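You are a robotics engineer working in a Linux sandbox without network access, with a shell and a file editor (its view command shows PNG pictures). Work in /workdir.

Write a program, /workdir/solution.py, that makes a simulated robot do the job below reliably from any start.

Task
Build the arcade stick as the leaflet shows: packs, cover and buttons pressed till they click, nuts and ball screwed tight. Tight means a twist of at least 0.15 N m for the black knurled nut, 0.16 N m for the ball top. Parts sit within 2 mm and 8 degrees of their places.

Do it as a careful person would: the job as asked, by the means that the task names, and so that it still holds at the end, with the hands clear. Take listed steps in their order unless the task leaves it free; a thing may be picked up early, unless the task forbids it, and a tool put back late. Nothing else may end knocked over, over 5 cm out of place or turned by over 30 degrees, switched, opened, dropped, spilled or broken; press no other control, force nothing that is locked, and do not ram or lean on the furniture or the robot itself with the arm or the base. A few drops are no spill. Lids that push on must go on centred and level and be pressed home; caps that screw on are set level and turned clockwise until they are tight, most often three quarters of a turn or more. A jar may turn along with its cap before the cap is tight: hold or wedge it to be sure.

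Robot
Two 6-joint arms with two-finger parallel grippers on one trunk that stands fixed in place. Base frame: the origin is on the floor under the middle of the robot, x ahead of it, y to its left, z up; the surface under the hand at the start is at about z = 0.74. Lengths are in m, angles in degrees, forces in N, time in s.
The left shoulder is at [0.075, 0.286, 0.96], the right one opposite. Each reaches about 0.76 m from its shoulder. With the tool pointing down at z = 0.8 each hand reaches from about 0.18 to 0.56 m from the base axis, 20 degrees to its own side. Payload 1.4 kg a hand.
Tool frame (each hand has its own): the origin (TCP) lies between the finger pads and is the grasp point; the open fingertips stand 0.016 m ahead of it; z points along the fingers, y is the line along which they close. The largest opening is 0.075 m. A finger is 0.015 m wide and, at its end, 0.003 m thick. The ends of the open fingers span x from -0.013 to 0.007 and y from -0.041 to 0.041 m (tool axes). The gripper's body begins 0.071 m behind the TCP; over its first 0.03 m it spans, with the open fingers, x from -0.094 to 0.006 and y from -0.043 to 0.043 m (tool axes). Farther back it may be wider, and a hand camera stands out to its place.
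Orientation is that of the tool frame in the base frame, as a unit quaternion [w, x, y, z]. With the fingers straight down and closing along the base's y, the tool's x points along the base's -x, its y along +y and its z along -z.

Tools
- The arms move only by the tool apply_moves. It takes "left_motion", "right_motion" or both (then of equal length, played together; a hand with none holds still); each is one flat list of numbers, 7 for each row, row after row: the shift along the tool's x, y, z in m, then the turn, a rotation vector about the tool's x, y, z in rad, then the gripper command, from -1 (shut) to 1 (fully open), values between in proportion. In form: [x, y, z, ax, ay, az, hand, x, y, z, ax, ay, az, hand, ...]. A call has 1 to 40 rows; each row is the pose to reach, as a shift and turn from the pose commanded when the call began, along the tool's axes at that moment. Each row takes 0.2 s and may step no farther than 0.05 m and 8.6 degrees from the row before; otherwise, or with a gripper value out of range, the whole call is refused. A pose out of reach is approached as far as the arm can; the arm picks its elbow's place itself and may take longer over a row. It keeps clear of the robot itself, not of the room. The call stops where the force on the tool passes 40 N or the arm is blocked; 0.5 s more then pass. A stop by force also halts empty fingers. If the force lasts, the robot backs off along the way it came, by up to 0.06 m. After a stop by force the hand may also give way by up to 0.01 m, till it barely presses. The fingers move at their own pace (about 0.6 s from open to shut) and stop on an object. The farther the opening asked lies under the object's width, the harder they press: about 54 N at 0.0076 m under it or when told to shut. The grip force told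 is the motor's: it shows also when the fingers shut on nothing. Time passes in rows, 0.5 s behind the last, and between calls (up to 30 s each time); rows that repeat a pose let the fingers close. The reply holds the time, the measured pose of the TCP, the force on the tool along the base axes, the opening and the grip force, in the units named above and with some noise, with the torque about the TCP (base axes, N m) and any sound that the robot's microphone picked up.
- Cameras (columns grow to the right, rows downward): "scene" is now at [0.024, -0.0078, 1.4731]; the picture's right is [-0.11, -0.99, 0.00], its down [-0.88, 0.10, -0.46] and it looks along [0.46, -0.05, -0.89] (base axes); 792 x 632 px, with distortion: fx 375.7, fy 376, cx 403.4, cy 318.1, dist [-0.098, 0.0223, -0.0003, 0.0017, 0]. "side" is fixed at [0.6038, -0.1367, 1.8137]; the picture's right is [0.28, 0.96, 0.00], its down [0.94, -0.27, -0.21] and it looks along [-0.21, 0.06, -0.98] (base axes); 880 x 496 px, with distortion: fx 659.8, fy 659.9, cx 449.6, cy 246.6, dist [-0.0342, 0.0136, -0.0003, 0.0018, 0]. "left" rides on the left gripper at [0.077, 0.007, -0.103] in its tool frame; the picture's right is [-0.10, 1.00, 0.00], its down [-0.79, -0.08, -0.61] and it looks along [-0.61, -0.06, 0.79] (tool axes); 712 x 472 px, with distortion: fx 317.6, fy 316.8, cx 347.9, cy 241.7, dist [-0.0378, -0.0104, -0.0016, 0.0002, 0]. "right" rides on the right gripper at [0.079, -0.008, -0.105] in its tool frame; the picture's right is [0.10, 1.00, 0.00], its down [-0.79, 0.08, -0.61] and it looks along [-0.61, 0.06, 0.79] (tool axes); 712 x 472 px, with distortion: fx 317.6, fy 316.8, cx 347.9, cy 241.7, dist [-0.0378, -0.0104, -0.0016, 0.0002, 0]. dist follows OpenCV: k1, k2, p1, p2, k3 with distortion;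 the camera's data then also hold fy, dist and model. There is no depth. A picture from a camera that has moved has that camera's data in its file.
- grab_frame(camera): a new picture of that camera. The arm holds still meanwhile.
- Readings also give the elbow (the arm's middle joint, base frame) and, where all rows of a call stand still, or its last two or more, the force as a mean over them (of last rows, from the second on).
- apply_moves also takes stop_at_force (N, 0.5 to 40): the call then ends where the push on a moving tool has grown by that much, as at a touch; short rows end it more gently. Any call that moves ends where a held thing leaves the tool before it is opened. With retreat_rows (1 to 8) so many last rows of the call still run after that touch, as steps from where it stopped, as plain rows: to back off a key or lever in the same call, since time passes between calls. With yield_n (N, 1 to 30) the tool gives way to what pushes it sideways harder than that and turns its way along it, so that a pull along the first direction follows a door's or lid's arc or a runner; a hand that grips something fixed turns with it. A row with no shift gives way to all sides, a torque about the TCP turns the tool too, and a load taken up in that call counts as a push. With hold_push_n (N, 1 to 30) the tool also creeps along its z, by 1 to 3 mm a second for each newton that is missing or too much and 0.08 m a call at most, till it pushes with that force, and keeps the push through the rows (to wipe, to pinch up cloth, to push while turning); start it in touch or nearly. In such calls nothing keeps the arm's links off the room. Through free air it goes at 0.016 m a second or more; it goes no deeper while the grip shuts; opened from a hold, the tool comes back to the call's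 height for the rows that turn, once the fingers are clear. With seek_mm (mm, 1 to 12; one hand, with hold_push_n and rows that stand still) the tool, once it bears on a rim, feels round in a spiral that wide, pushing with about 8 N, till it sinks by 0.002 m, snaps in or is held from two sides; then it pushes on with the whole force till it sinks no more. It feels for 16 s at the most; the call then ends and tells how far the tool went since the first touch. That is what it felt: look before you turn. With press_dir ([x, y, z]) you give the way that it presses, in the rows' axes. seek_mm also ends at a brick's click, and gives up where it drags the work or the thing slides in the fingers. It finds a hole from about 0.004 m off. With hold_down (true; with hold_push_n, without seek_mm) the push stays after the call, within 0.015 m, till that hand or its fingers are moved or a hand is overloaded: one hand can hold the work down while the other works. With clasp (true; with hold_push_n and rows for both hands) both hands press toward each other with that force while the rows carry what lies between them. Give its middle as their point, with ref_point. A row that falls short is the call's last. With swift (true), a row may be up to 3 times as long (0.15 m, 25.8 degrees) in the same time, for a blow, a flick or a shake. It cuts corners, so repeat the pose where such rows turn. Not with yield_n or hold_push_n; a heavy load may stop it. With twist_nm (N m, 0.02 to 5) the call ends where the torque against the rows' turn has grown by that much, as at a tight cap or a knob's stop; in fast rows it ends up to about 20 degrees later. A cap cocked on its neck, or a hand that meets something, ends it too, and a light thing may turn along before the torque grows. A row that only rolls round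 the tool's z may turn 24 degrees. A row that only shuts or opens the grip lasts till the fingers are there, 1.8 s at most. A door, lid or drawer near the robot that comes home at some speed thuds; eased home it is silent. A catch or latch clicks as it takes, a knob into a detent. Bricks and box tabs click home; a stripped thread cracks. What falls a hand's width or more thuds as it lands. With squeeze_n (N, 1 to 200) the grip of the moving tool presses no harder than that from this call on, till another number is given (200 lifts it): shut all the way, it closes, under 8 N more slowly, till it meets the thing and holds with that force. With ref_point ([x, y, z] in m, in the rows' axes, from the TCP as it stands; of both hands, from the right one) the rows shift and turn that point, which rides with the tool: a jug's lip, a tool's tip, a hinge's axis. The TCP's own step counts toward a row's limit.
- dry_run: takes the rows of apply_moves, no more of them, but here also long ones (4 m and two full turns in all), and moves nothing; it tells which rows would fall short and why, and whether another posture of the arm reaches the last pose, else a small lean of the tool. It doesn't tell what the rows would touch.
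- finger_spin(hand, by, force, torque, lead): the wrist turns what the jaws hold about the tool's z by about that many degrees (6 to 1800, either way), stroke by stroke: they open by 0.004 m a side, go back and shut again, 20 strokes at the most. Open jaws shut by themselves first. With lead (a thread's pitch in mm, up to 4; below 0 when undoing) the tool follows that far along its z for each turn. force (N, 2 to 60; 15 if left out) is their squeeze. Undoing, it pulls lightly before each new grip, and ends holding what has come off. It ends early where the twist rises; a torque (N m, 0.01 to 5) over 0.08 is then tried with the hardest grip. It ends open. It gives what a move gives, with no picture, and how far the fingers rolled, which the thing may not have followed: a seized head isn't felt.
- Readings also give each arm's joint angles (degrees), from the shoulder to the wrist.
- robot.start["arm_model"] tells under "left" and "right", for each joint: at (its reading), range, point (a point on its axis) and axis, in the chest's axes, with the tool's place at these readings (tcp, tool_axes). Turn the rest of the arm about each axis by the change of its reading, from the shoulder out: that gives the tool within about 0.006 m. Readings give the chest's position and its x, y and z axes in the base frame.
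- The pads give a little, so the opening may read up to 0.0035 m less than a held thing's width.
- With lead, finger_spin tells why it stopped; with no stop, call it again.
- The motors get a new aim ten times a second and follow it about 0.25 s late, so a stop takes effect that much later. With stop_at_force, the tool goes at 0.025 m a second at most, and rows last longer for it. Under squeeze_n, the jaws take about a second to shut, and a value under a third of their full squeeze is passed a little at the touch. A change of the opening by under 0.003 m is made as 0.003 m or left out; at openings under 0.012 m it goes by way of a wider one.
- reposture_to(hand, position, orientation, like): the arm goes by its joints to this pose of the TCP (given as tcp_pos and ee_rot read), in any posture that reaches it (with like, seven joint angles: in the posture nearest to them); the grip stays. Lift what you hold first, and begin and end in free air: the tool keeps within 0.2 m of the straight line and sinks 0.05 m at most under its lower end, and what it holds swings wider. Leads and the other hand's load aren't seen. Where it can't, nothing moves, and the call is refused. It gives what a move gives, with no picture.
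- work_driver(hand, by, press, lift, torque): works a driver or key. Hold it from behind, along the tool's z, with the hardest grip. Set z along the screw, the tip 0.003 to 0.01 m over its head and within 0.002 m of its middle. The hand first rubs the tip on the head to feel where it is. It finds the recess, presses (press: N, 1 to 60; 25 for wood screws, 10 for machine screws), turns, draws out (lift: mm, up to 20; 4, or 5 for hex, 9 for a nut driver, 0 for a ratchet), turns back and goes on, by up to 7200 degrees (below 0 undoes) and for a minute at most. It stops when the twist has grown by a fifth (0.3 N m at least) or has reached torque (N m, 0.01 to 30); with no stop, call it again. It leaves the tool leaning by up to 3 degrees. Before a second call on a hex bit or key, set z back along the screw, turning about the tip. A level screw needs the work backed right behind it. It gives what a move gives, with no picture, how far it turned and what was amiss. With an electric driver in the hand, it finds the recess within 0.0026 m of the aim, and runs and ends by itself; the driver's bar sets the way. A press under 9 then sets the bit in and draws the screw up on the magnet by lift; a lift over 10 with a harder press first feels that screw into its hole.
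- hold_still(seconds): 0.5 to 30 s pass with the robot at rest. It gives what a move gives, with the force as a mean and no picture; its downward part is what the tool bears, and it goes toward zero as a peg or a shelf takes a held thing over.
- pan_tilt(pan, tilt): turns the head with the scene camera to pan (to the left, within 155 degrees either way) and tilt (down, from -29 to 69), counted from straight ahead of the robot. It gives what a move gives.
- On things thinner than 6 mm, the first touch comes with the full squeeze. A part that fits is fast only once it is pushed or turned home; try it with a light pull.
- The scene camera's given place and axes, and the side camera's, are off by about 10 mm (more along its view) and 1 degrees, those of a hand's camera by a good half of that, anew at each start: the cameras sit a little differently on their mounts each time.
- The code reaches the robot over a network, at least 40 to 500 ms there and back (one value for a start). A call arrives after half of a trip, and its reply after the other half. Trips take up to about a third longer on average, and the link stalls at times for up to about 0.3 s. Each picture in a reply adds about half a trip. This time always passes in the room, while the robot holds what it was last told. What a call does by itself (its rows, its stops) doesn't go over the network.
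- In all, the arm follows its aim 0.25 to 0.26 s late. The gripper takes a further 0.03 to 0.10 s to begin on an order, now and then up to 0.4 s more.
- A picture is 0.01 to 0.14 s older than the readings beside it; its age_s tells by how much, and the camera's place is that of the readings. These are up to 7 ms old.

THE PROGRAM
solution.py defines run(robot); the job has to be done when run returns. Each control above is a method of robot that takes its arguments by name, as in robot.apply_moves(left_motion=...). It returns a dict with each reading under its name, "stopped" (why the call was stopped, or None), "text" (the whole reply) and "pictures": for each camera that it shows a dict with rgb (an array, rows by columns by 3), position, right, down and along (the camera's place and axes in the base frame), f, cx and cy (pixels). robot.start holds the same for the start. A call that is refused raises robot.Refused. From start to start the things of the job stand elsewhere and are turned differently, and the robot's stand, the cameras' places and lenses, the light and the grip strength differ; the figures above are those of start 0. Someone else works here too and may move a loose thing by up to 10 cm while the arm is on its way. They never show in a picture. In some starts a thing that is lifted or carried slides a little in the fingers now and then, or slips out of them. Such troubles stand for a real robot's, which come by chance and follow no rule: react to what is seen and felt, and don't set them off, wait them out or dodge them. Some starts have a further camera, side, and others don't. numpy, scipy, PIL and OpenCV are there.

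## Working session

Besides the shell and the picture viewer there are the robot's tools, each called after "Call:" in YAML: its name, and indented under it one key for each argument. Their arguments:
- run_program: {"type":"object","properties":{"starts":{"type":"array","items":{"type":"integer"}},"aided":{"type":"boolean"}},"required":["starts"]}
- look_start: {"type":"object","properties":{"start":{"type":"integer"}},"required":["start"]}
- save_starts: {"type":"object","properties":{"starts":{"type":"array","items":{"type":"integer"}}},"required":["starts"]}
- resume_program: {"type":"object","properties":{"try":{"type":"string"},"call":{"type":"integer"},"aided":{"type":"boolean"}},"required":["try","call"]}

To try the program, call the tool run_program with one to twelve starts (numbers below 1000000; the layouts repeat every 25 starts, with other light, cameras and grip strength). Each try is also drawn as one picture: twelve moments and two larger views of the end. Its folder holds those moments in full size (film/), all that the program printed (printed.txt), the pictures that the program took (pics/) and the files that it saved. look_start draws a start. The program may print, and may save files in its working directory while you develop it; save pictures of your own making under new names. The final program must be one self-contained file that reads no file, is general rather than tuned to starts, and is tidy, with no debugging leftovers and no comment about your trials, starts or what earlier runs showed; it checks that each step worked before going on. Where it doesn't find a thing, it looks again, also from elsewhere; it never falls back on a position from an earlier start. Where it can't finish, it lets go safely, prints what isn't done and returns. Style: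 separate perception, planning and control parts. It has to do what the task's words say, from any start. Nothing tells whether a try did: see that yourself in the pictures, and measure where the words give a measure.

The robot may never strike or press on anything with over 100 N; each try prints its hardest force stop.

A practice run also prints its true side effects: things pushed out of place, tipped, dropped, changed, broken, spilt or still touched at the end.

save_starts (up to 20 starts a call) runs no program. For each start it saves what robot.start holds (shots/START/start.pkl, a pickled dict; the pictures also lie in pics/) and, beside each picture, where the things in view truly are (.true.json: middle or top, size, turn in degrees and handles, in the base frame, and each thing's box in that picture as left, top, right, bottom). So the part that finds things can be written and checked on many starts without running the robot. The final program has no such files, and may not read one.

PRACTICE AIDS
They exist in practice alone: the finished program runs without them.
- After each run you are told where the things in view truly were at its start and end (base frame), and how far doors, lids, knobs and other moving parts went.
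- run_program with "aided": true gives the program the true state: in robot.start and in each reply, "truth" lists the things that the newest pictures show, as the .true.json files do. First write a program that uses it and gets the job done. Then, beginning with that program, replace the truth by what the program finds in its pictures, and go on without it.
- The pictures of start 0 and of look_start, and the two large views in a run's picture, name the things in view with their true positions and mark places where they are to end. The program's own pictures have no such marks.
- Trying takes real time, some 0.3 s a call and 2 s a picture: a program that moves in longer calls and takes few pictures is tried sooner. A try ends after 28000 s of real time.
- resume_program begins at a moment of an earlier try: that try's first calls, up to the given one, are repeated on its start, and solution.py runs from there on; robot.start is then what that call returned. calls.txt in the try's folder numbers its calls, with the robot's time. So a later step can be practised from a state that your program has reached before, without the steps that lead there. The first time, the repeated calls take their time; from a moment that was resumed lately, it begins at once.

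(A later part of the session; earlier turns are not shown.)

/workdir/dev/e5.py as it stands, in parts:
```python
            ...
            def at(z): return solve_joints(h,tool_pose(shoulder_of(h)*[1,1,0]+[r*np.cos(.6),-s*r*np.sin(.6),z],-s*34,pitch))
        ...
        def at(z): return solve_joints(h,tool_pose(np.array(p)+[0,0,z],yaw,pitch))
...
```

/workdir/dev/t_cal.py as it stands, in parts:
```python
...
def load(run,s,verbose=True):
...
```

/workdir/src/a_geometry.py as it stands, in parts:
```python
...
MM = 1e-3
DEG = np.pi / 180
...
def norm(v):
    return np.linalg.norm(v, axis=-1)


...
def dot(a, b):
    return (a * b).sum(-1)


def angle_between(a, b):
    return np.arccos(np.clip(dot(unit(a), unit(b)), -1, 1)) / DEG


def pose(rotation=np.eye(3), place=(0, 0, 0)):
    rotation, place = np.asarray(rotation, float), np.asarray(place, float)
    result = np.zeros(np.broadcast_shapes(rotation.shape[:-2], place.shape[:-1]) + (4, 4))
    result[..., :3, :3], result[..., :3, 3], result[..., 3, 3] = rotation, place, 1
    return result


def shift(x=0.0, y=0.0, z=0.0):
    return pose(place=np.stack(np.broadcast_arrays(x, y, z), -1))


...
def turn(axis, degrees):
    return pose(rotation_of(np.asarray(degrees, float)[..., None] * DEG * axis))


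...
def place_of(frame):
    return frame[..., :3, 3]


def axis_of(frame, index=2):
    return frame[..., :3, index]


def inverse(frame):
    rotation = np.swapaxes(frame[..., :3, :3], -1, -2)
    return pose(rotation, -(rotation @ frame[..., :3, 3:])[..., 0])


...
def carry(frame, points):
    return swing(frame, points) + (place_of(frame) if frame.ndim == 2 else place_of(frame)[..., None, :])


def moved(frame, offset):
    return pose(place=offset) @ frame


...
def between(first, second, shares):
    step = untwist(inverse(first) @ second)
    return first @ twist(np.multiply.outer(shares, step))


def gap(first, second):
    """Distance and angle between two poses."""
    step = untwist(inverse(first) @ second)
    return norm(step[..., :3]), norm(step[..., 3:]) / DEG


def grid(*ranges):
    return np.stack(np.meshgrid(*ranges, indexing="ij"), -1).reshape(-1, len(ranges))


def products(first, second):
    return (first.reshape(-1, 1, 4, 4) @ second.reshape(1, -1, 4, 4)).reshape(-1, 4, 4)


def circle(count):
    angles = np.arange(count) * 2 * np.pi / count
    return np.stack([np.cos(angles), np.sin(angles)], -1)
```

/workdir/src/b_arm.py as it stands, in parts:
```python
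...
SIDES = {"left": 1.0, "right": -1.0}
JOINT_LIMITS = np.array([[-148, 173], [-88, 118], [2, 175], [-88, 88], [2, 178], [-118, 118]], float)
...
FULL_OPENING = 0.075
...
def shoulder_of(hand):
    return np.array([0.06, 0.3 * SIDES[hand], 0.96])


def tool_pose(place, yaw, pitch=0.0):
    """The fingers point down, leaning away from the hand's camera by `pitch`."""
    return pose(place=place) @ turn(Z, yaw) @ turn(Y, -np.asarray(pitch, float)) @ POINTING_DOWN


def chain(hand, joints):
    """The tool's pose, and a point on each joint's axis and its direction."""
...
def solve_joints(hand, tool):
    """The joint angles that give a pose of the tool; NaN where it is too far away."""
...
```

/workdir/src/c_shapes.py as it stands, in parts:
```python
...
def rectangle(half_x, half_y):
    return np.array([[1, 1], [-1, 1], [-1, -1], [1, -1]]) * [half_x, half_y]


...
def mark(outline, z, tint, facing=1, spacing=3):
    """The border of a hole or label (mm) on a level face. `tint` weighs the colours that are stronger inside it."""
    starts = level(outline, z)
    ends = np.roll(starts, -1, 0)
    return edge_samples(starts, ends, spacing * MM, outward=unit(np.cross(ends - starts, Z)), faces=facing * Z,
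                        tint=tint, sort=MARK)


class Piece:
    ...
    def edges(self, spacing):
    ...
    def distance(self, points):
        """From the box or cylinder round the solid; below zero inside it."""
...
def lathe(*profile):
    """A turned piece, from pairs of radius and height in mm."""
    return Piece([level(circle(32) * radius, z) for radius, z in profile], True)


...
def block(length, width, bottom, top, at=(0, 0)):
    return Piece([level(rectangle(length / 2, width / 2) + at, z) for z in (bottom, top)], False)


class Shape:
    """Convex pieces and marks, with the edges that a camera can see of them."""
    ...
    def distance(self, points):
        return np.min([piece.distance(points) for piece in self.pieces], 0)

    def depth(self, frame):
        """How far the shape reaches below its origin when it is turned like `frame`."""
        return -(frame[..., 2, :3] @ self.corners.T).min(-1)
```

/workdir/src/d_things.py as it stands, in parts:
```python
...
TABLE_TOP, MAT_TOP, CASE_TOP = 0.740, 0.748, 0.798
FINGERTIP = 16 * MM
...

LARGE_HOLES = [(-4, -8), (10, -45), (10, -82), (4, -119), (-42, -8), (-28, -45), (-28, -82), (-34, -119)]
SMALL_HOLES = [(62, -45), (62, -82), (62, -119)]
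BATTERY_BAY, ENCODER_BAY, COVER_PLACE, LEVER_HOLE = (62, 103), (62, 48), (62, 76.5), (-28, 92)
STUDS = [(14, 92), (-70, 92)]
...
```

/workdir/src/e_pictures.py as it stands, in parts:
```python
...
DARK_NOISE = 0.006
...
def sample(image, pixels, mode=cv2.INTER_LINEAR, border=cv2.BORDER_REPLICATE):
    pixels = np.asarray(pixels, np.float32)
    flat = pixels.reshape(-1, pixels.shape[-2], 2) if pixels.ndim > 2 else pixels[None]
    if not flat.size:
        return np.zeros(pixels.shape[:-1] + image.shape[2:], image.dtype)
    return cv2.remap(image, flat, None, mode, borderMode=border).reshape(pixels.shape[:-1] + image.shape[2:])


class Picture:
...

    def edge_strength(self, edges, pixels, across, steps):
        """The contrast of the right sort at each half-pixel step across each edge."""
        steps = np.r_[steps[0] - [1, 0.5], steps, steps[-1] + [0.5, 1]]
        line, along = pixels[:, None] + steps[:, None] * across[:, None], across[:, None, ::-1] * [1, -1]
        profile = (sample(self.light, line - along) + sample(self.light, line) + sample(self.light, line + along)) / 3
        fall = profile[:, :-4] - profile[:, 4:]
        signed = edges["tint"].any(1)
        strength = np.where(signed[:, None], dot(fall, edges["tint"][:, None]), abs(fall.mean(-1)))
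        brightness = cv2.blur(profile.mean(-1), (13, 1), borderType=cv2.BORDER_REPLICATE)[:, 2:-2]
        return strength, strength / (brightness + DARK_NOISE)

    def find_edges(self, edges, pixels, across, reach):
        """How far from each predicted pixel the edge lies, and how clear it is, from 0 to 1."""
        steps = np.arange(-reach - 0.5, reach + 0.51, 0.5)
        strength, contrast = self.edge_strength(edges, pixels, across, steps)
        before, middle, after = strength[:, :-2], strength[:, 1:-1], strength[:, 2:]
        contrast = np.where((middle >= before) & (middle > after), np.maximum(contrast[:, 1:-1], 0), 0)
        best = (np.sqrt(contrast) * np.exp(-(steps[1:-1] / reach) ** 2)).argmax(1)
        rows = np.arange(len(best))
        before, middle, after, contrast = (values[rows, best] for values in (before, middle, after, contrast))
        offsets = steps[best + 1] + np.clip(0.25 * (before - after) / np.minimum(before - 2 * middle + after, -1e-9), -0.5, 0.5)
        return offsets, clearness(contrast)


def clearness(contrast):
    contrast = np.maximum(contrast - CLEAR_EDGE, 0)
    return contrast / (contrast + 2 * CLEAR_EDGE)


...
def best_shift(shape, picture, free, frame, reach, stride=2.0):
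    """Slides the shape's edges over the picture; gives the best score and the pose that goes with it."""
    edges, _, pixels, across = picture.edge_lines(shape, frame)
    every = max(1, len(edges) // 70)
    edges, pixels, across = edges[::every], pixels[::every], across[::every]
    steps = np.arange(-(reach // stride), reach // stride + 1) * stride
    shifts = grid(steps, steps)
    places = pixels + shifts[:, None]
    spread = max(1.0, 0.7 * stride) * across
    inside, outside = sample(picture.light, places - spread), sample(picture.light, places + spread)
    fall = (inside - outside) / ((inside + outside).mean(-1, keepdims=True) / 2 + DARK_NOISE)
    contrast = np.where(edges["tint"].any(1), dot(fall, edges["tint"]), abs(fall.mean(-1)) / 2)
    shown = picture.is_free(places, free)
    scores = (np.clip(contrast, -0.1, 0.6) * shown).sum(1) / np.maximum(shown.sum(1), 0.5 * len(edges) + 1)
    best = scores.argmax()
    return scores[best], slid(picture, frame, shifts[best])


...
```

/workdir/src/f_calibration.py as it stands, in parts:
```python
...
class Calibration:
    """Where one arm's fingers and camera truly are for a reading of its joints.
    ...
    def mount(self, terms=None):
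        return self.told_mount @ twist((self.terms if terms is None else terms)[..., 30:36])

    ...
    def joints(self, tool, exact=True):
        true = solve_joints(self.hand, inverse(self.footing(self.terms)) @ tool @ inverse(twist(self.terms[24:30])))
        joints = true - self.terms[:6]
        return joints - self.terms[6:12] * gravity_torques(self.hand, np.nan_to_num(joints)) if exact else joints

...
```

View /workdir/v/a.png

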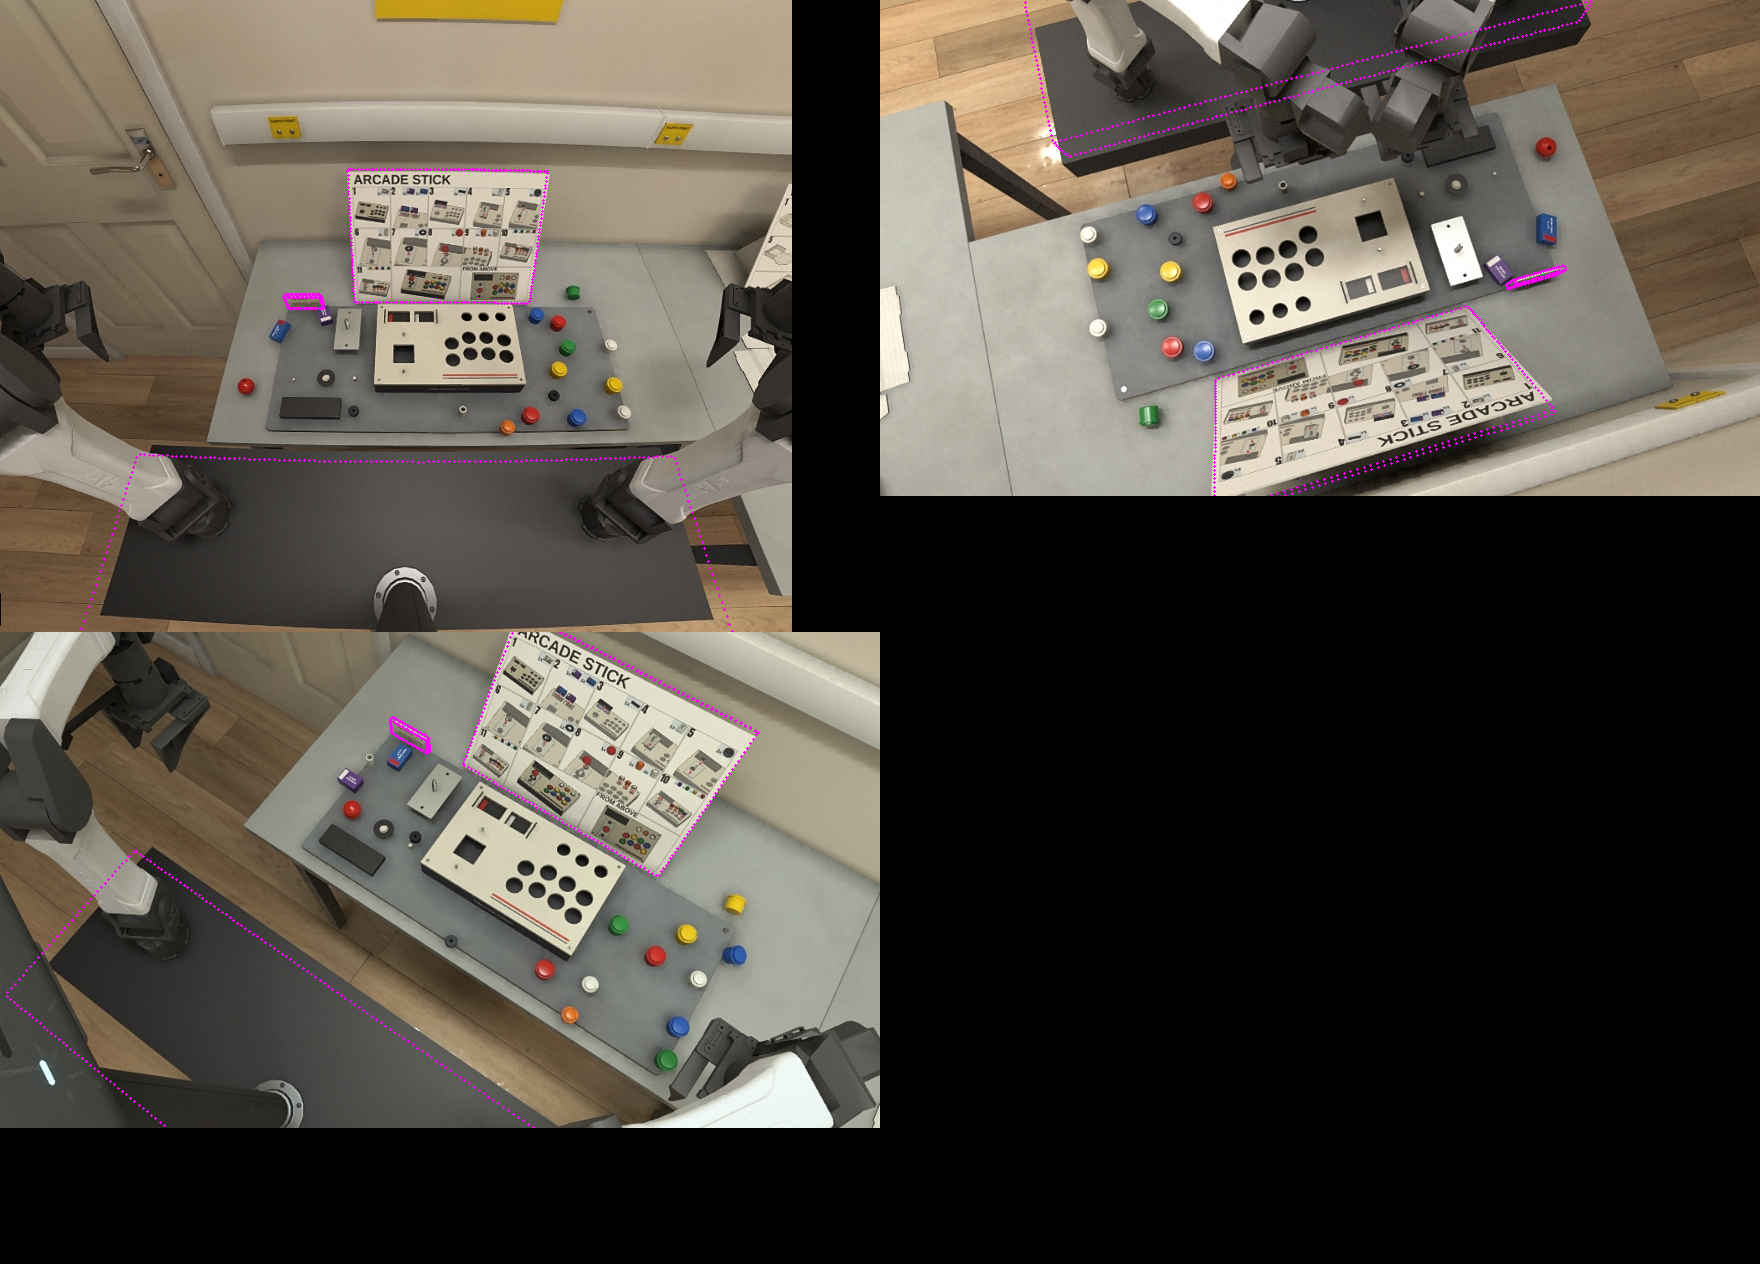

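```bash
cd /workdir && python3 - <<'E'
s=open('src/e_pictures.py').read()
a=s.index("    def edge_strength("); b=s.index("    def find_edges(")
s=s[:a]+'''    def edge_strength(self, edges, pixels, across, steps):
        """The change of colour at each half-pixel step across each edge, and its contrast of the expected sort."""
        steps = np.r_[steps[0] - [1, 0.5], steps, steps[-1] + [0.5, 1]]
        line, along = pixels[:, None] + steps[:, None] * across[:, None], across[:, None, ::-1] * [1, -1]
        profile = (sample(self.light, line - along) + sample(self.light, line) + sample(self.light, line + along)) / 3
        inside, outside = profile[:, :-4], profile[:, 4:]
        return norm(inside - outside), contrast_of(inside, outside, edges["tint"][:, None])

'''+s[b:]
s=s.replace('''def clearness(contrast):''','''def contrast_of(inside, outside, tints):
    """The contrast in the sense of each tint; without a tint, in either sense of brightness."""
    fall = np.log((inside + DARK_NOISE) / (outside + DARK_NOISE))
    return np.where(tints.any(-1), dot(fall, tints), abs(fall.mean(-1)))


def clearness(contrast):''')
s=s.replace('''    fall = (inside - outside) / ((inside + outside).mean(-1, keepdims=True) / 2 + DARK_NOISE)
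    contrast = np.where(edges["tint"].any(1), dot(fall, edges["tint"]), abs(fall.mean(-1)) / 2)
''','''    contrast = contrast_of(inside, outside, edges["tint"]) * np.where(edges["tint"].any(1), 1, 0.5)
''')
open('src/e_pictures.py','w').write(s)
s=open('src/d_things.py').read()
s=s.replace('''LARGE_HOLES =''','''def finger_spheres():
    """Spheres (x, y, z, radius) that fill the finger whose pad lies in the plane y = 0."""
    spheres = []
    for z in (14.6, 11, 6, 0, -7, -15, -25, -37, -50):
        radius = np.interp(z, (-53, -11, 16), (24.7, 7.6, 2.8)) / 2
        front, back = 6 - radius, np.interp(z, (-41, 2, 16), (-57, -19, -6.5)) + radius
        spheres += [(x, radius, z, radius) for x in np.linspace(back, front, int((front - back) / (radius + 2.5)) + 2)]
    return np.array(spheres) * MM


FINGER_SPHERES = finger_spheres()
BODY_SPHERES = np.array([(x, y, -88, 21) for x in (-79, -56, -33, -10) for y in (-33, -11, 11, 33)]
                        + [(-44, 0, -125, 44), (-44, 0, -175, 47), (-44, 0, -235, 52), (15, 0, -120, 17),
                           (45, 0, -115, 17), (78, 0, -104, 28)]) * MM


def hand_spheres(opening):
    finger = FINGER_SPHERES + [0, opening / 2, 0, 0]
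    return np.vstack([finger, finger * [1, -1, 1, 1], BODY_SPHERES])


LARGE_HOLES =''')
s+='''CASE_BODY = Shape([block(190, 300, -50, 0)])
CASE_STUDS = Shape([block(5, 5, 0, 12, at) for at in STUDS] + [block(36, 3, 0, 4, (62, y)) for y in (20, 133)])

# The bench round the case, in the case's frame: the mat's and the table's outlines and what stands on them.
MAT_AREA, TABLE_AREA = np.array([[-176, -370], [124, 370]]) * MM, np.array([[-201, -620], [330, 485]]) * MM
MAT = Shape([block(300, 740, -58, -50, (-26, 0))], tint=-BRIGHT, spacing=10)
TABLE = Shape([block(546, 1300, -100, -58, (72, -165))], spacing=100)
PEGS = Shape([block(6, 6, -50, -41, (-64, y)) for y in (195, 315)])
WASHER_STAND, WASHER_STAND_PLACE = Shape([rod(10, -50, -41.5), rod(5.5, -41.5, -37.5)]), (-0.064, 0.255, 0)
CARD = Shape([block(12, 86, -50, -4, (120, 325))])
LEAFLET, LEAFLET_POSE = Shape([block(60, 424, -10, 302, (25, 0))], spacing=100), shift(0.135, 0, -0.05) @ turn(Y, 33)
CHEST = Shape([block(320, 860, 790, 882), block(120, 120, 882, 1500)], spacing=100)
SHOULDER = Shape([rod(75, -80, 300)], spacing=100)


def pinches(height, bite, width, closings=np.eye(4), cost=0.0):
    """Grasps that shut on a point of a part's axis, leaning by any angle; the fingertips pass it by `bite`."""
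    tools = turn(Y, np.arange(0, 360, 7.5)) @ shift(0.3 * bite * MM, 0, bite * MM - FINGERTIP)
    return [(frame, width * MM, cost) for frame in shift(z=height * MM) @ products(closings, tools)]


class Kind:
    """A sort of part: its shape, how it may be grasped, the spins that leave it as it was, and how it can rest."""

    def __init__(self, name, shape, grasps, spins, rests):
        self.name, self.shape, self.spins, self.rests = name, shape, turn(Z, np.arange(spins) * 360 / spins), rests
        self.is_round = spins > 2
        frames, widths, costs = map(np.array, zip(*grasps))
        free = np.ones(len(frames), bool)
        for width in np.unique(widths):
            spheres, chosen = hand_spheres(width + 2 * MM), widths == width
            free[chosen] = (shape.distance(carry(frames[chosen], spheres[:, :3])) - spheres[:, 3]).min(1) > 0
        self.grasps, self.widths, self.costs = frames[free], widths[free], costs[free]


UPRIGHT, ON_END, ON_SIDE, UPSIDE_DOWN = np.eye(4), turn(Y, 90), turn(X, 90), turn(X, 180)
BOTH_WAYS, CROSSWISE, FLATWISE = turn(Z, [0, 180]), turn(Z, [90, 270]), turn(X, [90, 270])
TINTS = {name: np.array(tint) / 2 for name, tint in dict(
    red=(1, -0.6, -0.4), orange=(0.8, 0, -0.8), yellow=(0.45, 0.45, -0.9), green=(-0.7, 1, -0.3),
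    blue=(-0.8, 0, 0.8), purple=(0.25, -0.9, 0.65), white=2 * BRIGHT).items()}


def button(colour, hole):
    pieces = [lathe((hole - 1.5, -14.5), (hole - 0.35, -12.6), (hole - 0.35, 6.5)), rod(hole + 1.45, 6.5, 9.6),
              lathe((hole - 2.7, 9.6), (hole - 2.7, 12.6), (0.7 * hole - 2, 13.9), (2, 14.5))]
    grasps = pinches(8, 4, 2 * hole + 3) + pinches(8, 7, 2 * hole + 3, cost=-0.3)
    return Kind(f"{colour} button", Shape(pieces, tint=TINTS[colour]), grasps, 24, [UPRIGHT, turn(Y, 85), UPSIDE_DOWN])


def pack(name, length, colour, stripe):
    shape = Shape([block(length - 0.3, 27.5, -9, 8.8)], [mark(rectangle(4, 11) + (length / 2 - 6.2, 0), 8.8, TINTS[stripe])],
                  TINTS[colour])
    grasps = (pinches(5, 3, 28, BOTH_WAYS) + pinches(5, 3, length, CROSSWISE, 0.5) + pinches(0, 4, 28, BOTH_WAYS, 0.5)
              + pinches(0, 4, length, CROSSWISE, 1) + pinches(0, 4, 18, FLATWISE, 1))
    return Kind(name, shape, grasps, 1, [UPRIGHT, ON_SIDE, inverse(ON_SIDE), UPSIDE_DOWN])


def bore(radius, z, facing=1):
    return mark(circle(16) * radius, z, -BRIGHT, facing)


BALL_RADIUS, BALL_FOOT = 17.5, -15.5
BALL_PROFILE = [(BALL_RADIUS * np.sin(a), -BALL_RADIUS * np.cos(a)) for a in np.linspace(27.7, 174, 12) * DEG]

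BATTERY = pack("battery pack", 48, "blue", "red")
ENCODER = pack("encoder", 42, "purple", "white")
COVER = Kind("bay cover", Shape([block(120.6, 41.8, -7, 6.9)], spacing=4), pinches(2, 4, 42), 2, [UPRIGHT, UPSIDE_DOWN])
LEVER = Kind("lever unit", Shape([block(40, 40, -34.5, -9), block(104, 54, -9, -6), rod(4.55, -6, 25.3), rod(2.6, 25.3, 34.3)],
                                 [mark(circle(12) * 3 + (x, 0), -6, -BRIGHT) for x in (-42, 42)], spacing=4),
             pinches(15, 9, 9, turn(Z, np.arange(0, 180, 15))), 2, [UPRIGHT])
NUT = Kind("nut", Shape([rod(6, -7, -3), rod(10.85, -3, 7)], [bore(2.7, 7), bore(2.7, -7, -1)]),
           pinches(2, 5, 22) + pinches(2, 3, 22, cost=0.5), 24, [UPRIGHT, ON_END, UPSIDE_DOWN])
SLEEVE = Kind("sleeve", Shape([rod(6.85, -14.5, 14.4)], [bore(4.8, 14.4), bore(4.8, -14.5, -1)], BRIGHT),
              pinches(5, 7, 14) + pinches(0, 4, 14, cost=0.5), 24, [UPRIGHT, ON_END])
WASHER = Kind("dust washer", Shape([rod(19, -1, 1)], [mark(circle(16) * 7.5, 1, 0 * BRIGHT)]),
              pinches(0, 3.5, 38), 24, [UPRIGHT])
BALL = Kind("ball top", Shape([lathe(*BALL_PROFILE)], [bore(3.1, BALL_FOOT, -1)], TINTS["red"]),
            pinches(0, 8, 35) + pinches(0, 8, 35, turn(X, [-40, -20, 20, 40]), 0.7), 24,
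            [UPRIGHT] + list(turn(Y, [60, 90, 120, 150])))
BUTTONS = {colour: button(colour, 15) for colour in ("red", "yellow", "green", "blue")}
BUTTONS.update({colour: button(colour, 12) for colour in ("white", "orange")})


@dataclass
class Step:
    """One part's place on the case. Coming down, it meets its counterpart `entry` above that place, and the hand
    takes it down to `let_go` above it."""
    kind: Kind
    seat: np.ndarray
    entry: float
    let_go: float
    finish: str


def make_step(kind, at, z, entry, let_go, finish, yaw=0):
    return Step(kind, shift(at[0] * MM, at[1] * MM, z * MM) @ turn(Z, yaw), entry * MM, let_go * MM, finish)


LEAFLET_STEPS = [
    make_step(BATTERY, BATTERY_BAY, 0, 9, 3, "press", 90),
    make_step(ENCODER, ENCODER_BAY, 0, 9, 3, "press", 90),
    make_step(COVER, COVER_PLACE, 7, 9, 1, "press", 90),
    make_step(LEVER, LEVER_HOLE, 9, 26, 0, "none"),
    *[make_step(NUT, at, 10, 9, 6, "screw") for at in STUDS],
    make_step(SLEEVE, LEVER_HOLE, 17.5, 40, 1, "none"),
    make_step(WASHER, LEVER_HOLE, 4, 40, 7, "none"),
    make_step(BALL, LEVER_HOLE, 49.8, 9, 6, "screw"),
    *[make_step(BUTTONS[colour], at, -6.5, 21, 10, "press") for colour, at in zip(
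        "white orange white red yellow green blue green blue red yellow".split(), SMALL_HOLES + LARGE_HOLES)]]


'''
open('src/d_things.py','w').write(s)
E
cat > src/g_world.py <<'E'
# ======================================================================================================================
# What is known of the bench
# ======================================================================================================================

@dataclass(eq=False)
class Part:
    kind: Kind
    frame: np.ndarray
    state: str = "loose"
    views: list = field(default_factory=list)
    support: float = 0.0
    turn_known: bool = True


@dataclass
class Obstacle:
    """Surfaces are exactly known and may be approached closely; all else is better given room."""
    shape: Shape
    frame: np.ndarray
    margin: float = 1.5 * MM
    is_surface: bool = False

    def __post_init__(self):
        corners = carry(self.frame, self.shape.corners)
        self.low, self.high, self.inward = corners.min(0), corners.max(0), inverse(self.frame)


def inside_by(area, points):
    """How far points lie inside a rectangle; below zero outside it."""
    return np.minimum(points[..., :2] - area[0], area[1] - points[..., :2]).min(-1)


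class World:
    def __init__(self, case):
        self.case, self.parts = case, []
        self.fixtures = [Obstacle(shape, case, 1 * MM, True) for shape in (MAT, TABLE, CASE_BODY)]
        self.fixtures += [Obstacle(CASE_STUDS, case), Obstacle(PEGS, case), Obstacle(CARD, case, 5 * MM),
                          Obstacle(WASHER_STAND, case @ pose(place=WASHER_STAND_PLACE)),
                          Obstacle(LEAFLET, case @ LEAFLET_POSE, 8 * MM), Obstacle(CHEST, np.eye(4), 12 * MM)]

    def on_bench(self, points):
        return carry(inverse(self.case), points)

    def obstacles(self, hand=None, but=None):
        shoulders = [Obstacle(SHOULDER, pose(place=shoulder_of(other)), 20 * MM) for other in SIDES if hand not in (None, other)]
        return self.fixtures + shoulders + [Obstacle(part.kind.shape, part.frame) for part in self.parts
                                            if part is not but and part.state != "held"]

    def floor(self, point):
        """The height of what lies under a point."""
        local = self.on_bench(point)
        if (abs(local[:2]) < CASE_BODY.pieces[0].half[:2]).all():
            return CASE_TOP
        return MAT_TOP if inside_by(MAT_AREA, local) > 0 else TABLE_TOP

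    def resting(self, kind, attitude, point):
        """The pose of a part that is turned so and rests on what lies under the point."""
        return pose(attitude[:3, :3], np.r_[point[:2], self.floor(point) + kind.shape.depth(attitude)])

    def hulls(self, but=None, loose=True):
        """The corners of each convex piece of the parts."""
        return [carry(part.frame, piece.corners) for part in self.parts for piece in part.kind.shape.pieces
                if part is not but and (loose or part.state != "loose")]


E
cat > src/i_planning.py <<'E'
# ======================================================================================================================
# Planning
# ======================================================================================================================

HOVER = 0.035
FINGER_GAP = 5 * MM
AMPLE_ROOM = 0.02
REGRASP_COST = 6.0
PARKED = np.array([-40, 10, 90, 80, 90, -15.0])


def room_for(frames, spheres, obstacles):
    """For each pose of a set of spheres: the least room beyond each obstacle's margin, and to anything but surfaces."""
    centres, radii = carry(frames, spheres[:, :3]).reshape(-1, 3), np.tile(spheres[:, 3], len(frames))
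    owners = np.repeat(np.arange(len(frames)), len(spheres))
    room, elbow_room = np.full((2, len(frames)), AMPLE_ROOM)
    if not len(frames):
        return room, elbow_room
    low, high = centres - radii[:, None], centres + radii[:, None]
    lowest, highest = low.min(0), high.max(0)
    for obstacle in obstacles:
        start, end = obstacle.low - obstacle.margin - AMPLE_ROOM, obstacle.high + obstacle.margin + AMPLE_ROOM
        if (lowest > end).any() or (highest < start).any():
            continue
        near = np.flatnonzero(low[:, 2] < end[2])
        near = near[((low[near] < end) & (high[near] > start)).all(1)]
        left = obstacle.shape.distance(carry(obstacle.inward, centres[near])) - radii[near] - obstacle.margin
        np.minimum.at(room, owners[near], left)
        if not obstacle.is_surface:
            np.minimum.at(elbow_room, owners[near], left)
    return room, elbow_room


def strain(joints):
    """A cost that grows toward the joints' ends and toward a stretched arm, and is infinite beyond them."""
    margins = np.minimum(joints - JOINT_LIMITS[:, 0], JOINT_LIMITS[:, 1] - joints)
    margins[..., 2] -= 22
    cost = (np.clip(1 - margins / 20, 0, None) ** 2).sum(-1)
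    return np.where(margins.min(-1) > 3, cost, np.inf)


def part_spheres(kind):
    corners = kind.shape.corners
    corners = corners[::3] if kind.is_round else np.vstack([corners, kind.shape.edges["point"][::4]])
    return np.c_[corners, np.full(len(corners), 1 * MM)]


class Planner:
    """Chooses poses and paths for one hand."""

    def __init__(self, world, calibration):
        self.world, self.calibration, self.hand = world, calibration, calibration.hand

    def reach_costs(self, tools):
        return strain(self.calibration.joints(tools, exact=False))

    def pose_costs(self, tools, opening, obstacles, hover=HOVER):
        """What it costs to come down to each pose from above with the fingers that far apart."""
        costs = np.where(axis_of(tools)[:, 2] < -0.45, 0.0, np.inf)
        for lift in (0, hover):
            alive = np.flatnonzero(np.isfinite(costs))
            costs[alive] += self.reach_costs(moved(tools[alive], lift * Z)) / 2
        spheres = hand_spheres(opening)
        for lift, chosen in ((0, spheres[[0, 3, -1]]), (0, spheres), (hover / 2, spheres), (hover, spheres)):
            alive = np.flatnonzero(np.isfinite(costs))
            room, elbow_room = room_for(moved(tools[alive], lift * Z), chosen, obstacles)
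            crowding = 3 * np.clip(1 - elbow_room / 0.008, 0, None) ** 2 * (chosen is spheres) / (1 + 2 * (lift > 0))
            costs[alive] += np.where(room > 0, crowding, np.inf)
        return costs + (angle_between(axis_of(tools), -Z) / 35) ** 2 + 4 * axis_of(tools, 1)[:, 2] ** 2

    def grasp_costs(self, kind, frame, obstacles, grasps=None, widths=None, finger_gap=FINGER_GAP):
        """For each grasp of a part at this pose: the cost and the tool's pose at the best spin."""
        grasps, widths = (kind.grasps, kind.widths) if grasps is None else (grasps, widths)
        tools = (frame @ kind.spins)[:, None] @ grasps
        costs = np.empty(tools.shape[:2])
        for width in np.unique(widths):
            chosen = widths == width
            costs[:, chosen] = self.pose_costs(tools[:, chosen].reshape(-1, 4, 4), width + 2 * finger_gap,
                                               obstacles).reshape(len(tools), -1)
        best, columns = costs.argmin(0), np.arange(len(grasps))
        return costs[best, columns], tools[best, columns]

    def raised(self, joints, lift):
        """The posture that much higher: straight up where that is in reach, else tipped back at the shoulder."""
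        tool = chain(self.hand, joints)[0]
        higher = solve_joints(self.hand, moved(tool, lift * Z))
        if strain(higher) < strain(joints) + 0.5:
            return higher
        return joints - np.eye(6)[1] * lift / max(0.2, norm((place_of(tool) - shoulder_of(self.hand))[:2])) / DEG

    def path(self, start, goal, spheres, but=None):
        """Joint postures from one to another, over whatever lies between."""
        obstacles, best = self.world.obstacles(self.hand, but), None
        for lift in (0, 0.02, 0.04, 0.06, 0.09, 0.12, 0.16, 0.2):
            first, last = self.raised(start, lift), self.raised(goal, lift)
            count = int(abs(last - first).max() / 1.5) + 2
            room, _ = room_for(self.calibration.tool(np.linspace(first, last, count)), spheres, obstacles)
            wanted = np.minimum(0.015, np.minimum(room[0] + 0.002 * np.arange(count), room[-1] + 0.002 * np.arange(count)[::-1]))
            shortfall = (np.maximum(wanted, 0.004) - 0.001 - room).max()
            if best is None or shortfall < best[0]:
                best = shortfall, lift, first, last
            if shortfall <= 0:
                break
        _, lift, first, last = best
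        return [first, last, goal] if lift else [goal]

    def viewpoint(self, target, joints, distance=0.17, avoid=(), but=None, steepest=90):
        """A pose from which the hand's camera sees a point from above, from another side than the eyes in `avoid`."""
        yaw, pitch, ahead, scale = grid(np.arange(0, 360, 15), np.arange(-15, 61, 7.5), (9, 17, 25), (1, 1.25, 1.6)).T
        attitudes, eye = tool_pose(np.zeros(3), yaw, pitch), place_of(self.calibration.mount())
        sights = eye + (distance * scale)[:, None] * np.c_[-np.sin(ahead * DEG), 0 * ahead, np.cos(ahead * DEG)]
        tools = moved(attitudes, target - (attitudes[:, :3, :3] @ sights[..., None])[..., 0])
        eyes = place_of(tools @ pose(place=eye))
        slant, postures = angle_between(eyes - target, Z), self.calibration.joints(tools, exact=False)
        costs = strain(postures) + ((slant - 90 + steepest) / 30) ** 2 + 3 * (scale - 1) + abs(ahead - 17) / 40
        costs += np.nan_to_num(abs(postures - joints).max(1)) / 120
        for other in avoid:
            costs += 6 * np.exp(-(angle_between(eyes - target, other - target) / 25) ** 2)
        order = np.argsort(costs)[:min(300, np.isfinite(costs).sum())]
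        obstacles = self.world.obstacles(self.hand, but)
        costs[order] += np.where(room_for(tools[order], hand_spheres(FULL_OPENING), obstacles)[0] > 0.012, 0, np.inf)
        lines = target + (eyes[order, None] - target) * np.linspace(0.08, 0.9, 14)[:, None]
        room = room_for(pose(place=lines.reshape(-1, 3)), np.zeros((1, 4)), obstacles)[0].reshape(-1, 14)
        costs[order] += 8 * np.clip(1 - room.min(1) / 0.008, 0, 2)
        best = order[costs[order].argmin()] if len(order) else None
        return tools[best] if best is not None and np.isfinite(costs[best]) else None


@dataclass
class Grasp:
    hand: str
    tool: np.ndarray
    width: float
    cost: float


class Route:
    """How a part gets to its seat: at once, or by being set down on the mat and taken again in another grasp."""

    def __init__(self, world, planners, part, step):
        self.world, self.planners, self.part, self.kind = world, planners, part, part.kind
        self.goal = world.case @ shift(z=step.let_go) @ step.seat
        self.seat_costs = {hand: self.at_seat(hand)[0] for hand in planners}
        self.stations = None

    def obstacles(self, hand):
        return self.world.obstacles(hand, self.part)

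    def at_seat(self, hand, grasps=None, widths=None):
        costs, tools = self.planners[hand].grasp_costs(self.kind, self.goal, self.obstacles(hand), grasps, widths, 2.5 * MM)
        return 1.5 * costs, tools

    def free_spots(self):
        """Roomy places on the mat, within easy reach of either hand or of both."""
        half = self.kind.shape.corners.max(0)[:2].min()
        spots = grid(*(np.arange(low + half + 0.012, high - half - 0.011, 0.012) for low, high in MAT_AREA.T), [0.0])
        spots = carry(self.world.case, spots) * [1, 1, 0] + (MAT_TOP + 0.004) * Z
        upright = [obstacle for obstacle in self.world.obstacles(but=self.part) if obstacle.shape not in (MAT, TABLE)]
        room = np.min([obstacle.shape.distance(carry(obstacle.inward, spots)) for obstacle in upright], 0) - half
        base = np.where(room > 0.012, 3 * np.clip(1 - room / 0.05, 0, None) ** 2, np.inf)
        base += norm(spots - place_of(self.part.frame)) + norm(spots - place_of(self.goal))
        reach = [((norm((spots - shoulder_of(hand))[:, :2]) - 0.4) / 0.08) ** 2 for hand in SIDES]
        chosen = []
        for costs in (sum(reach), *reach, sum(reach), *reach):
            costs = costs + base + sum(np.where(norm(spots - spot) < 0.06, np.inf, 0) for spot in chosen)
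            if np.isfinite(costs.min()):
                chosen.append(spots[costs.argmin()])
        return chosen

    def find_stations(self):
        """Resting poses on the mat, each with what is left to do from there."""
        kind, frames, risks = self.kind, [], []
        overturned = angle_between(axis_of(self.part.frame), Z) > 60
        for spot, (index, rest) in itertools.product(self.free_spots(), enumerate(kind.rests)):
            if index and (not overturned or axis_of(rest)[2] < -0.99):
                continue
            level_axis = axis_of(rest)[2] > 0.99
            yaws = [0] if level_axis and kind.is_round else np.arange(0, 360 / (len(kind.spins) if level_axis else 1), 30)
            frames += [self.world.resting(kind, turn(Z, yaw) @ rest, spot) for yaw in yaws]
            risks += [1.5 * bool(index)] * len(yaws)
        frames, risks = np.reshape(frames, (-1, 4, 4)), np.array(risks)
        fits = room_for(frames, part_spheres(kind), self.world.obstacles(but=self.part))[1] > 0.005
        fits &= room_for(moved(frames, 0.01 * Z), part_spheres(kind), self.world.obstacles(but=self.part))[0] > 0.005
        self.stations, risks = frames[fits], risks[fits]
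        self.tables = {hand: np.reshape([planner.grasp_costs(kind, frame, self.obstacles(hand))[0] for frame in self.stations],
                                        (-1, len(kind.grasps))) for hand, planner in self.planners.items()}
        self.values = np.full(len(self.stations), np.inf)
        for _ in range(4):
            self.values = REGRASP_COST + risks + np.min([(table + kind.costs + self.costs_to_go(hand)).min(1)
                                                         for hand, table in self.tables.items()], 0)

    def costs_to_go(self, hand, direct_cost=0.0):
        costs = self.seat_costs[hand] + direct_cost
        if self.stations is not None and len(self.stations):
            costs = np.minimum(costs, (self.tables[hand] + self.values[:, None]).min(0))
        return costs

    def grasp(self, direct_cost=0.0, favoured=None):
        """The best first grasp. `direct_cost` weighs against going straight to the seat."""
        picks = {hand: planner.grasp_costs(self.kind, self.part.frame, self.obstacles(hand))
                 for hand, planner in self.planners.items()}
        while True:
            options = []
            for hand, (costs, tools) in picks.items():
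                costs = costs + self.kind.costs + self.costs_to_go(hand, direct_cost)
                if favoured is not None:
                    costs = costs + (1.0 if hand != favoured.hand else np.minimum(gap(tools, favoured.tool)[1] / 20, 1))
                options.append(Grasp(hand, tools[costs.argmin()], self.kind.widths[costs.argmin()], costs.min()))
            best = min(options, key=lambda option: option.cost)
            if best.cost < REGRASP_COST + 1 or self.stations is not None:
                return best if np.isfinite(best.cost) else None
            self.find_stations()

    def destination(self, hand, grasp, width, direct_cost=0.0):
        """For a part in the hand: the tool's pose for letting go, and whether that is at the seat."""
        grasps, widths = grasp[None], np.array([width])
        (cost,), (tool,) = self.at_seat(hand, grasps, widths)
        best = cost + direct_cost, tool, True
        if best[0] > REGRASP_COST:
            if self.stations is None:
                self.find_stations()
            for frame, value in sorted(zip(self.stations, self.values), key=lambda item: item[1]):
                if value < best[0]:
                    (cost,), (tool,) = self.planners[hand].grasp_costs(self.kind, moved(frame, 1.5 * MM * Z), self.obstacles(hand),
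                                                                       grasps, widths, 2.5 * MM)
                    best = min(best, (cost + value, tool, False), key=lambda option: option[0])
        return best[1:] if np.isfinite(best[0]) else (None, False)


E
cat > dev/t_plan.py <<'E'
exec(open('dev/lib.py').read()); exec(open('src/i_planning.py').read())
TR=pickle.load(open('dev/truth.pkl','rb'))
NAMES={'lever':LEVER,'sleeve':SLEEVE,'washer':WASHER,'battery':BATTERY,'encoder':ENCODER,'cover':COVER,'nut':NUT,'ball':BALL,**{c+' button':k for c,k in BUTTONS.items()}}
def kind_of(n): return [k for s,k in NAMES.items() if s in n][0]
def truth_world(s,rng):
    T=TR[s]; w=[t for t in T if 'washer' in t['name']][0]['centre']; W=World(shift(w[0]+.065,w[1]-.255,CASE_TOP))
    for t in T:
        k=kind_of(t['name']); yaw=t['yaw']+{BATTERY:180,ENCODER:180,LEVER:90}.get(k,0); fr=turn(Z,yaw); c=np.array(t['centre'])
        if t['tilt']>70 or k is BALL: fr=turn(Z,rng.uniform(0,360))@turn(Y,t['tilt'])
        elif t['tilt']>3:
            l=W.on_bench(c); d=np.r_[l[:2]-MAT_AREA[0],MAT_AREA[1]-l[:2]]; out=np.array([-X,-Y,X,Y])[d.argmin()]; fr=turn(np.cross(Z,out),t['tilt'])@fr
        W.parts.append(Part(k,pose(fr[:3,:3],c)))
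    return W
if __name__=='__main__':
  print({k.name:len(k.grasps) for k in NAMES.values()})
  for s in map(int,sys.argv[1:]):
    rng=np.random.default_rng(s); W=truth_world(s,rng); PL={h:Planner(W,Calibration(h,shift(.078,0,-.104))) for h in SIDES}; t0=time.time(); out=[]
    for p in PL.values(): p.calibration.terms[6:]=0
    for st in LEAFLET_STEPS:
        ps=[p for p in W.parts if p.kind is st.kind and p.state=='loose']
        if not ps: W.parts.append(Part(st.kind,W.case@st.seat,'mounted')); continue
        p=ps[0]; R=Route(W,PL,p,st); txt=st.kind.name.split()[0]+':'
        for n in range(6):
            g=R.grasp()
            if g is None: txt+='NOGRASP(seat %s)'%[round(float(c.min()),1) for c in R.seat_costs.values()]; break
            G=inverse(p.frame)@g.tool; tool,seat=R.destination(g.hand,G,g.width)
            if tool is None: txt+='NODEST'; break
            txt+=f"{g.hand[0].upper()}{angle_between(axis_of(g.tool),-Z):.0f}>{angle_between(axis_of(tool),-Z):.0f} "
            p.frame=tool@inverse(G)
            if seat: break
            p.frame=moved(p.frame,-1.5*MM*Z)
        p.frame=W.case@st.seat; p.state='mounted'; out.append(txt)
    print(s,'%.1fs'%(time.time()-t0),' '.join(out))
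E
python3 dev/t_plan.py 0 7 8 2 9 14 11
```

```text
{'lever unit': 271, 'sleeve': 96, 'dust washer': 48, 'battery pack': 480, 'encoder': 480, 'bay cover': 48, 'nut': 96, 'ball top': 48, 'red button': 96, 'yellow button': 96, 'green button': 96, 'blue button': 96, 'white button': 96, 'orange button': 96}
0 9.7s battery:L18>7 L7>7  encoder:L23>23  bay:R15>15  lever:L0>0  nut:R0>0  nut:L0>0  sleeve:L0>0  dust:L0>0  ball:L47>52 L30>30  white:R0>0  orange:R7>7  white:R0>0  red:R0>0  yellow:R0>0  green:R0>0  blue:R7>7 
7 6.5s battery:NOGRASP(seat [inf, inf]) encoder:NOGRASP(seat [inf, inf]) bay:NOGRASP(seat [inf, inf]) lever:L23>23  nut:R38>38  nut:L0>0  sleeve:L30>30  dust:L7>7  ball:L11>23  white:R2>2 R48>38  orange:R30>30  white:R23>23  red:R15>15  yellow:R15>15  green:R15>15  blue:R7>7 
8 3.5s battery:NOGRASP(seat [inf, inf]) encoder:NOGRASP(seat [inf, inf]) bay:NOGRASP(seat [inf, inf]) lever:L23>23  nut:L30>30  nut:L7>7  sleeve:R23>23  dust:L15>15  ball:L23>23  white:R30>30  orange:R22>23  white:R22>22  red:R30>30  yellow:R30>30  green:R7>7  blue:R0>0 
2 2.9s battery:L28>22 L8>8  encoder:L7>7  bay:L7>7  lever:L0>0  nut:L9>7  nut:L0>0  sleeve:L0>0  dust:L0>0  ball:L17>23  white:L23>23  orange:R30>30  white:R30>30  red:R9>30  yellow:R30>30  green:R30>52  blue:R15>15 
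9 10.3s battery:L15>15  encoder:L7>7  bay:L0>0  lever:L0>0  nut:L0>0  nut:L27>23 L45>45  sleeve:L0>0  dust:L0>0  ball:L45>45 L52>38  white:R0>0  orange:R0>0  white:R0>0  red:R0>0  yellow:R5>23  green:R0>0  blue:R7>7 
14 3.6s battery:NOGRASP(seat [inf, inf]) encoder:NOGRASP(seat [inf, inf]) bay:NOGRASP(seat [inf, inf]) lever:L23>23  nut:L30>30  nut:R7>7  sleeve:L23>23  dust:L15>15  ball:L23>23  white:R30>30  orange:R23>23  white:R23>23  red:R7>7  yellow:R5>15  green:R7>7  blue:R39>60 
11 2.1s battery:L10>7  encoder:L26>7  bay:L0>0  lever:L0>0  nut:R6>52  nut:L0>0  sleeve:L0>0  dust:L0>0  ball:NOGRASP(seat [0.0, 1.1]) white:R23>23  orange:R15>15  white:R7>7  red:R7>7  yellow:R7>7  green:R0>0  blue:R0>0 
```

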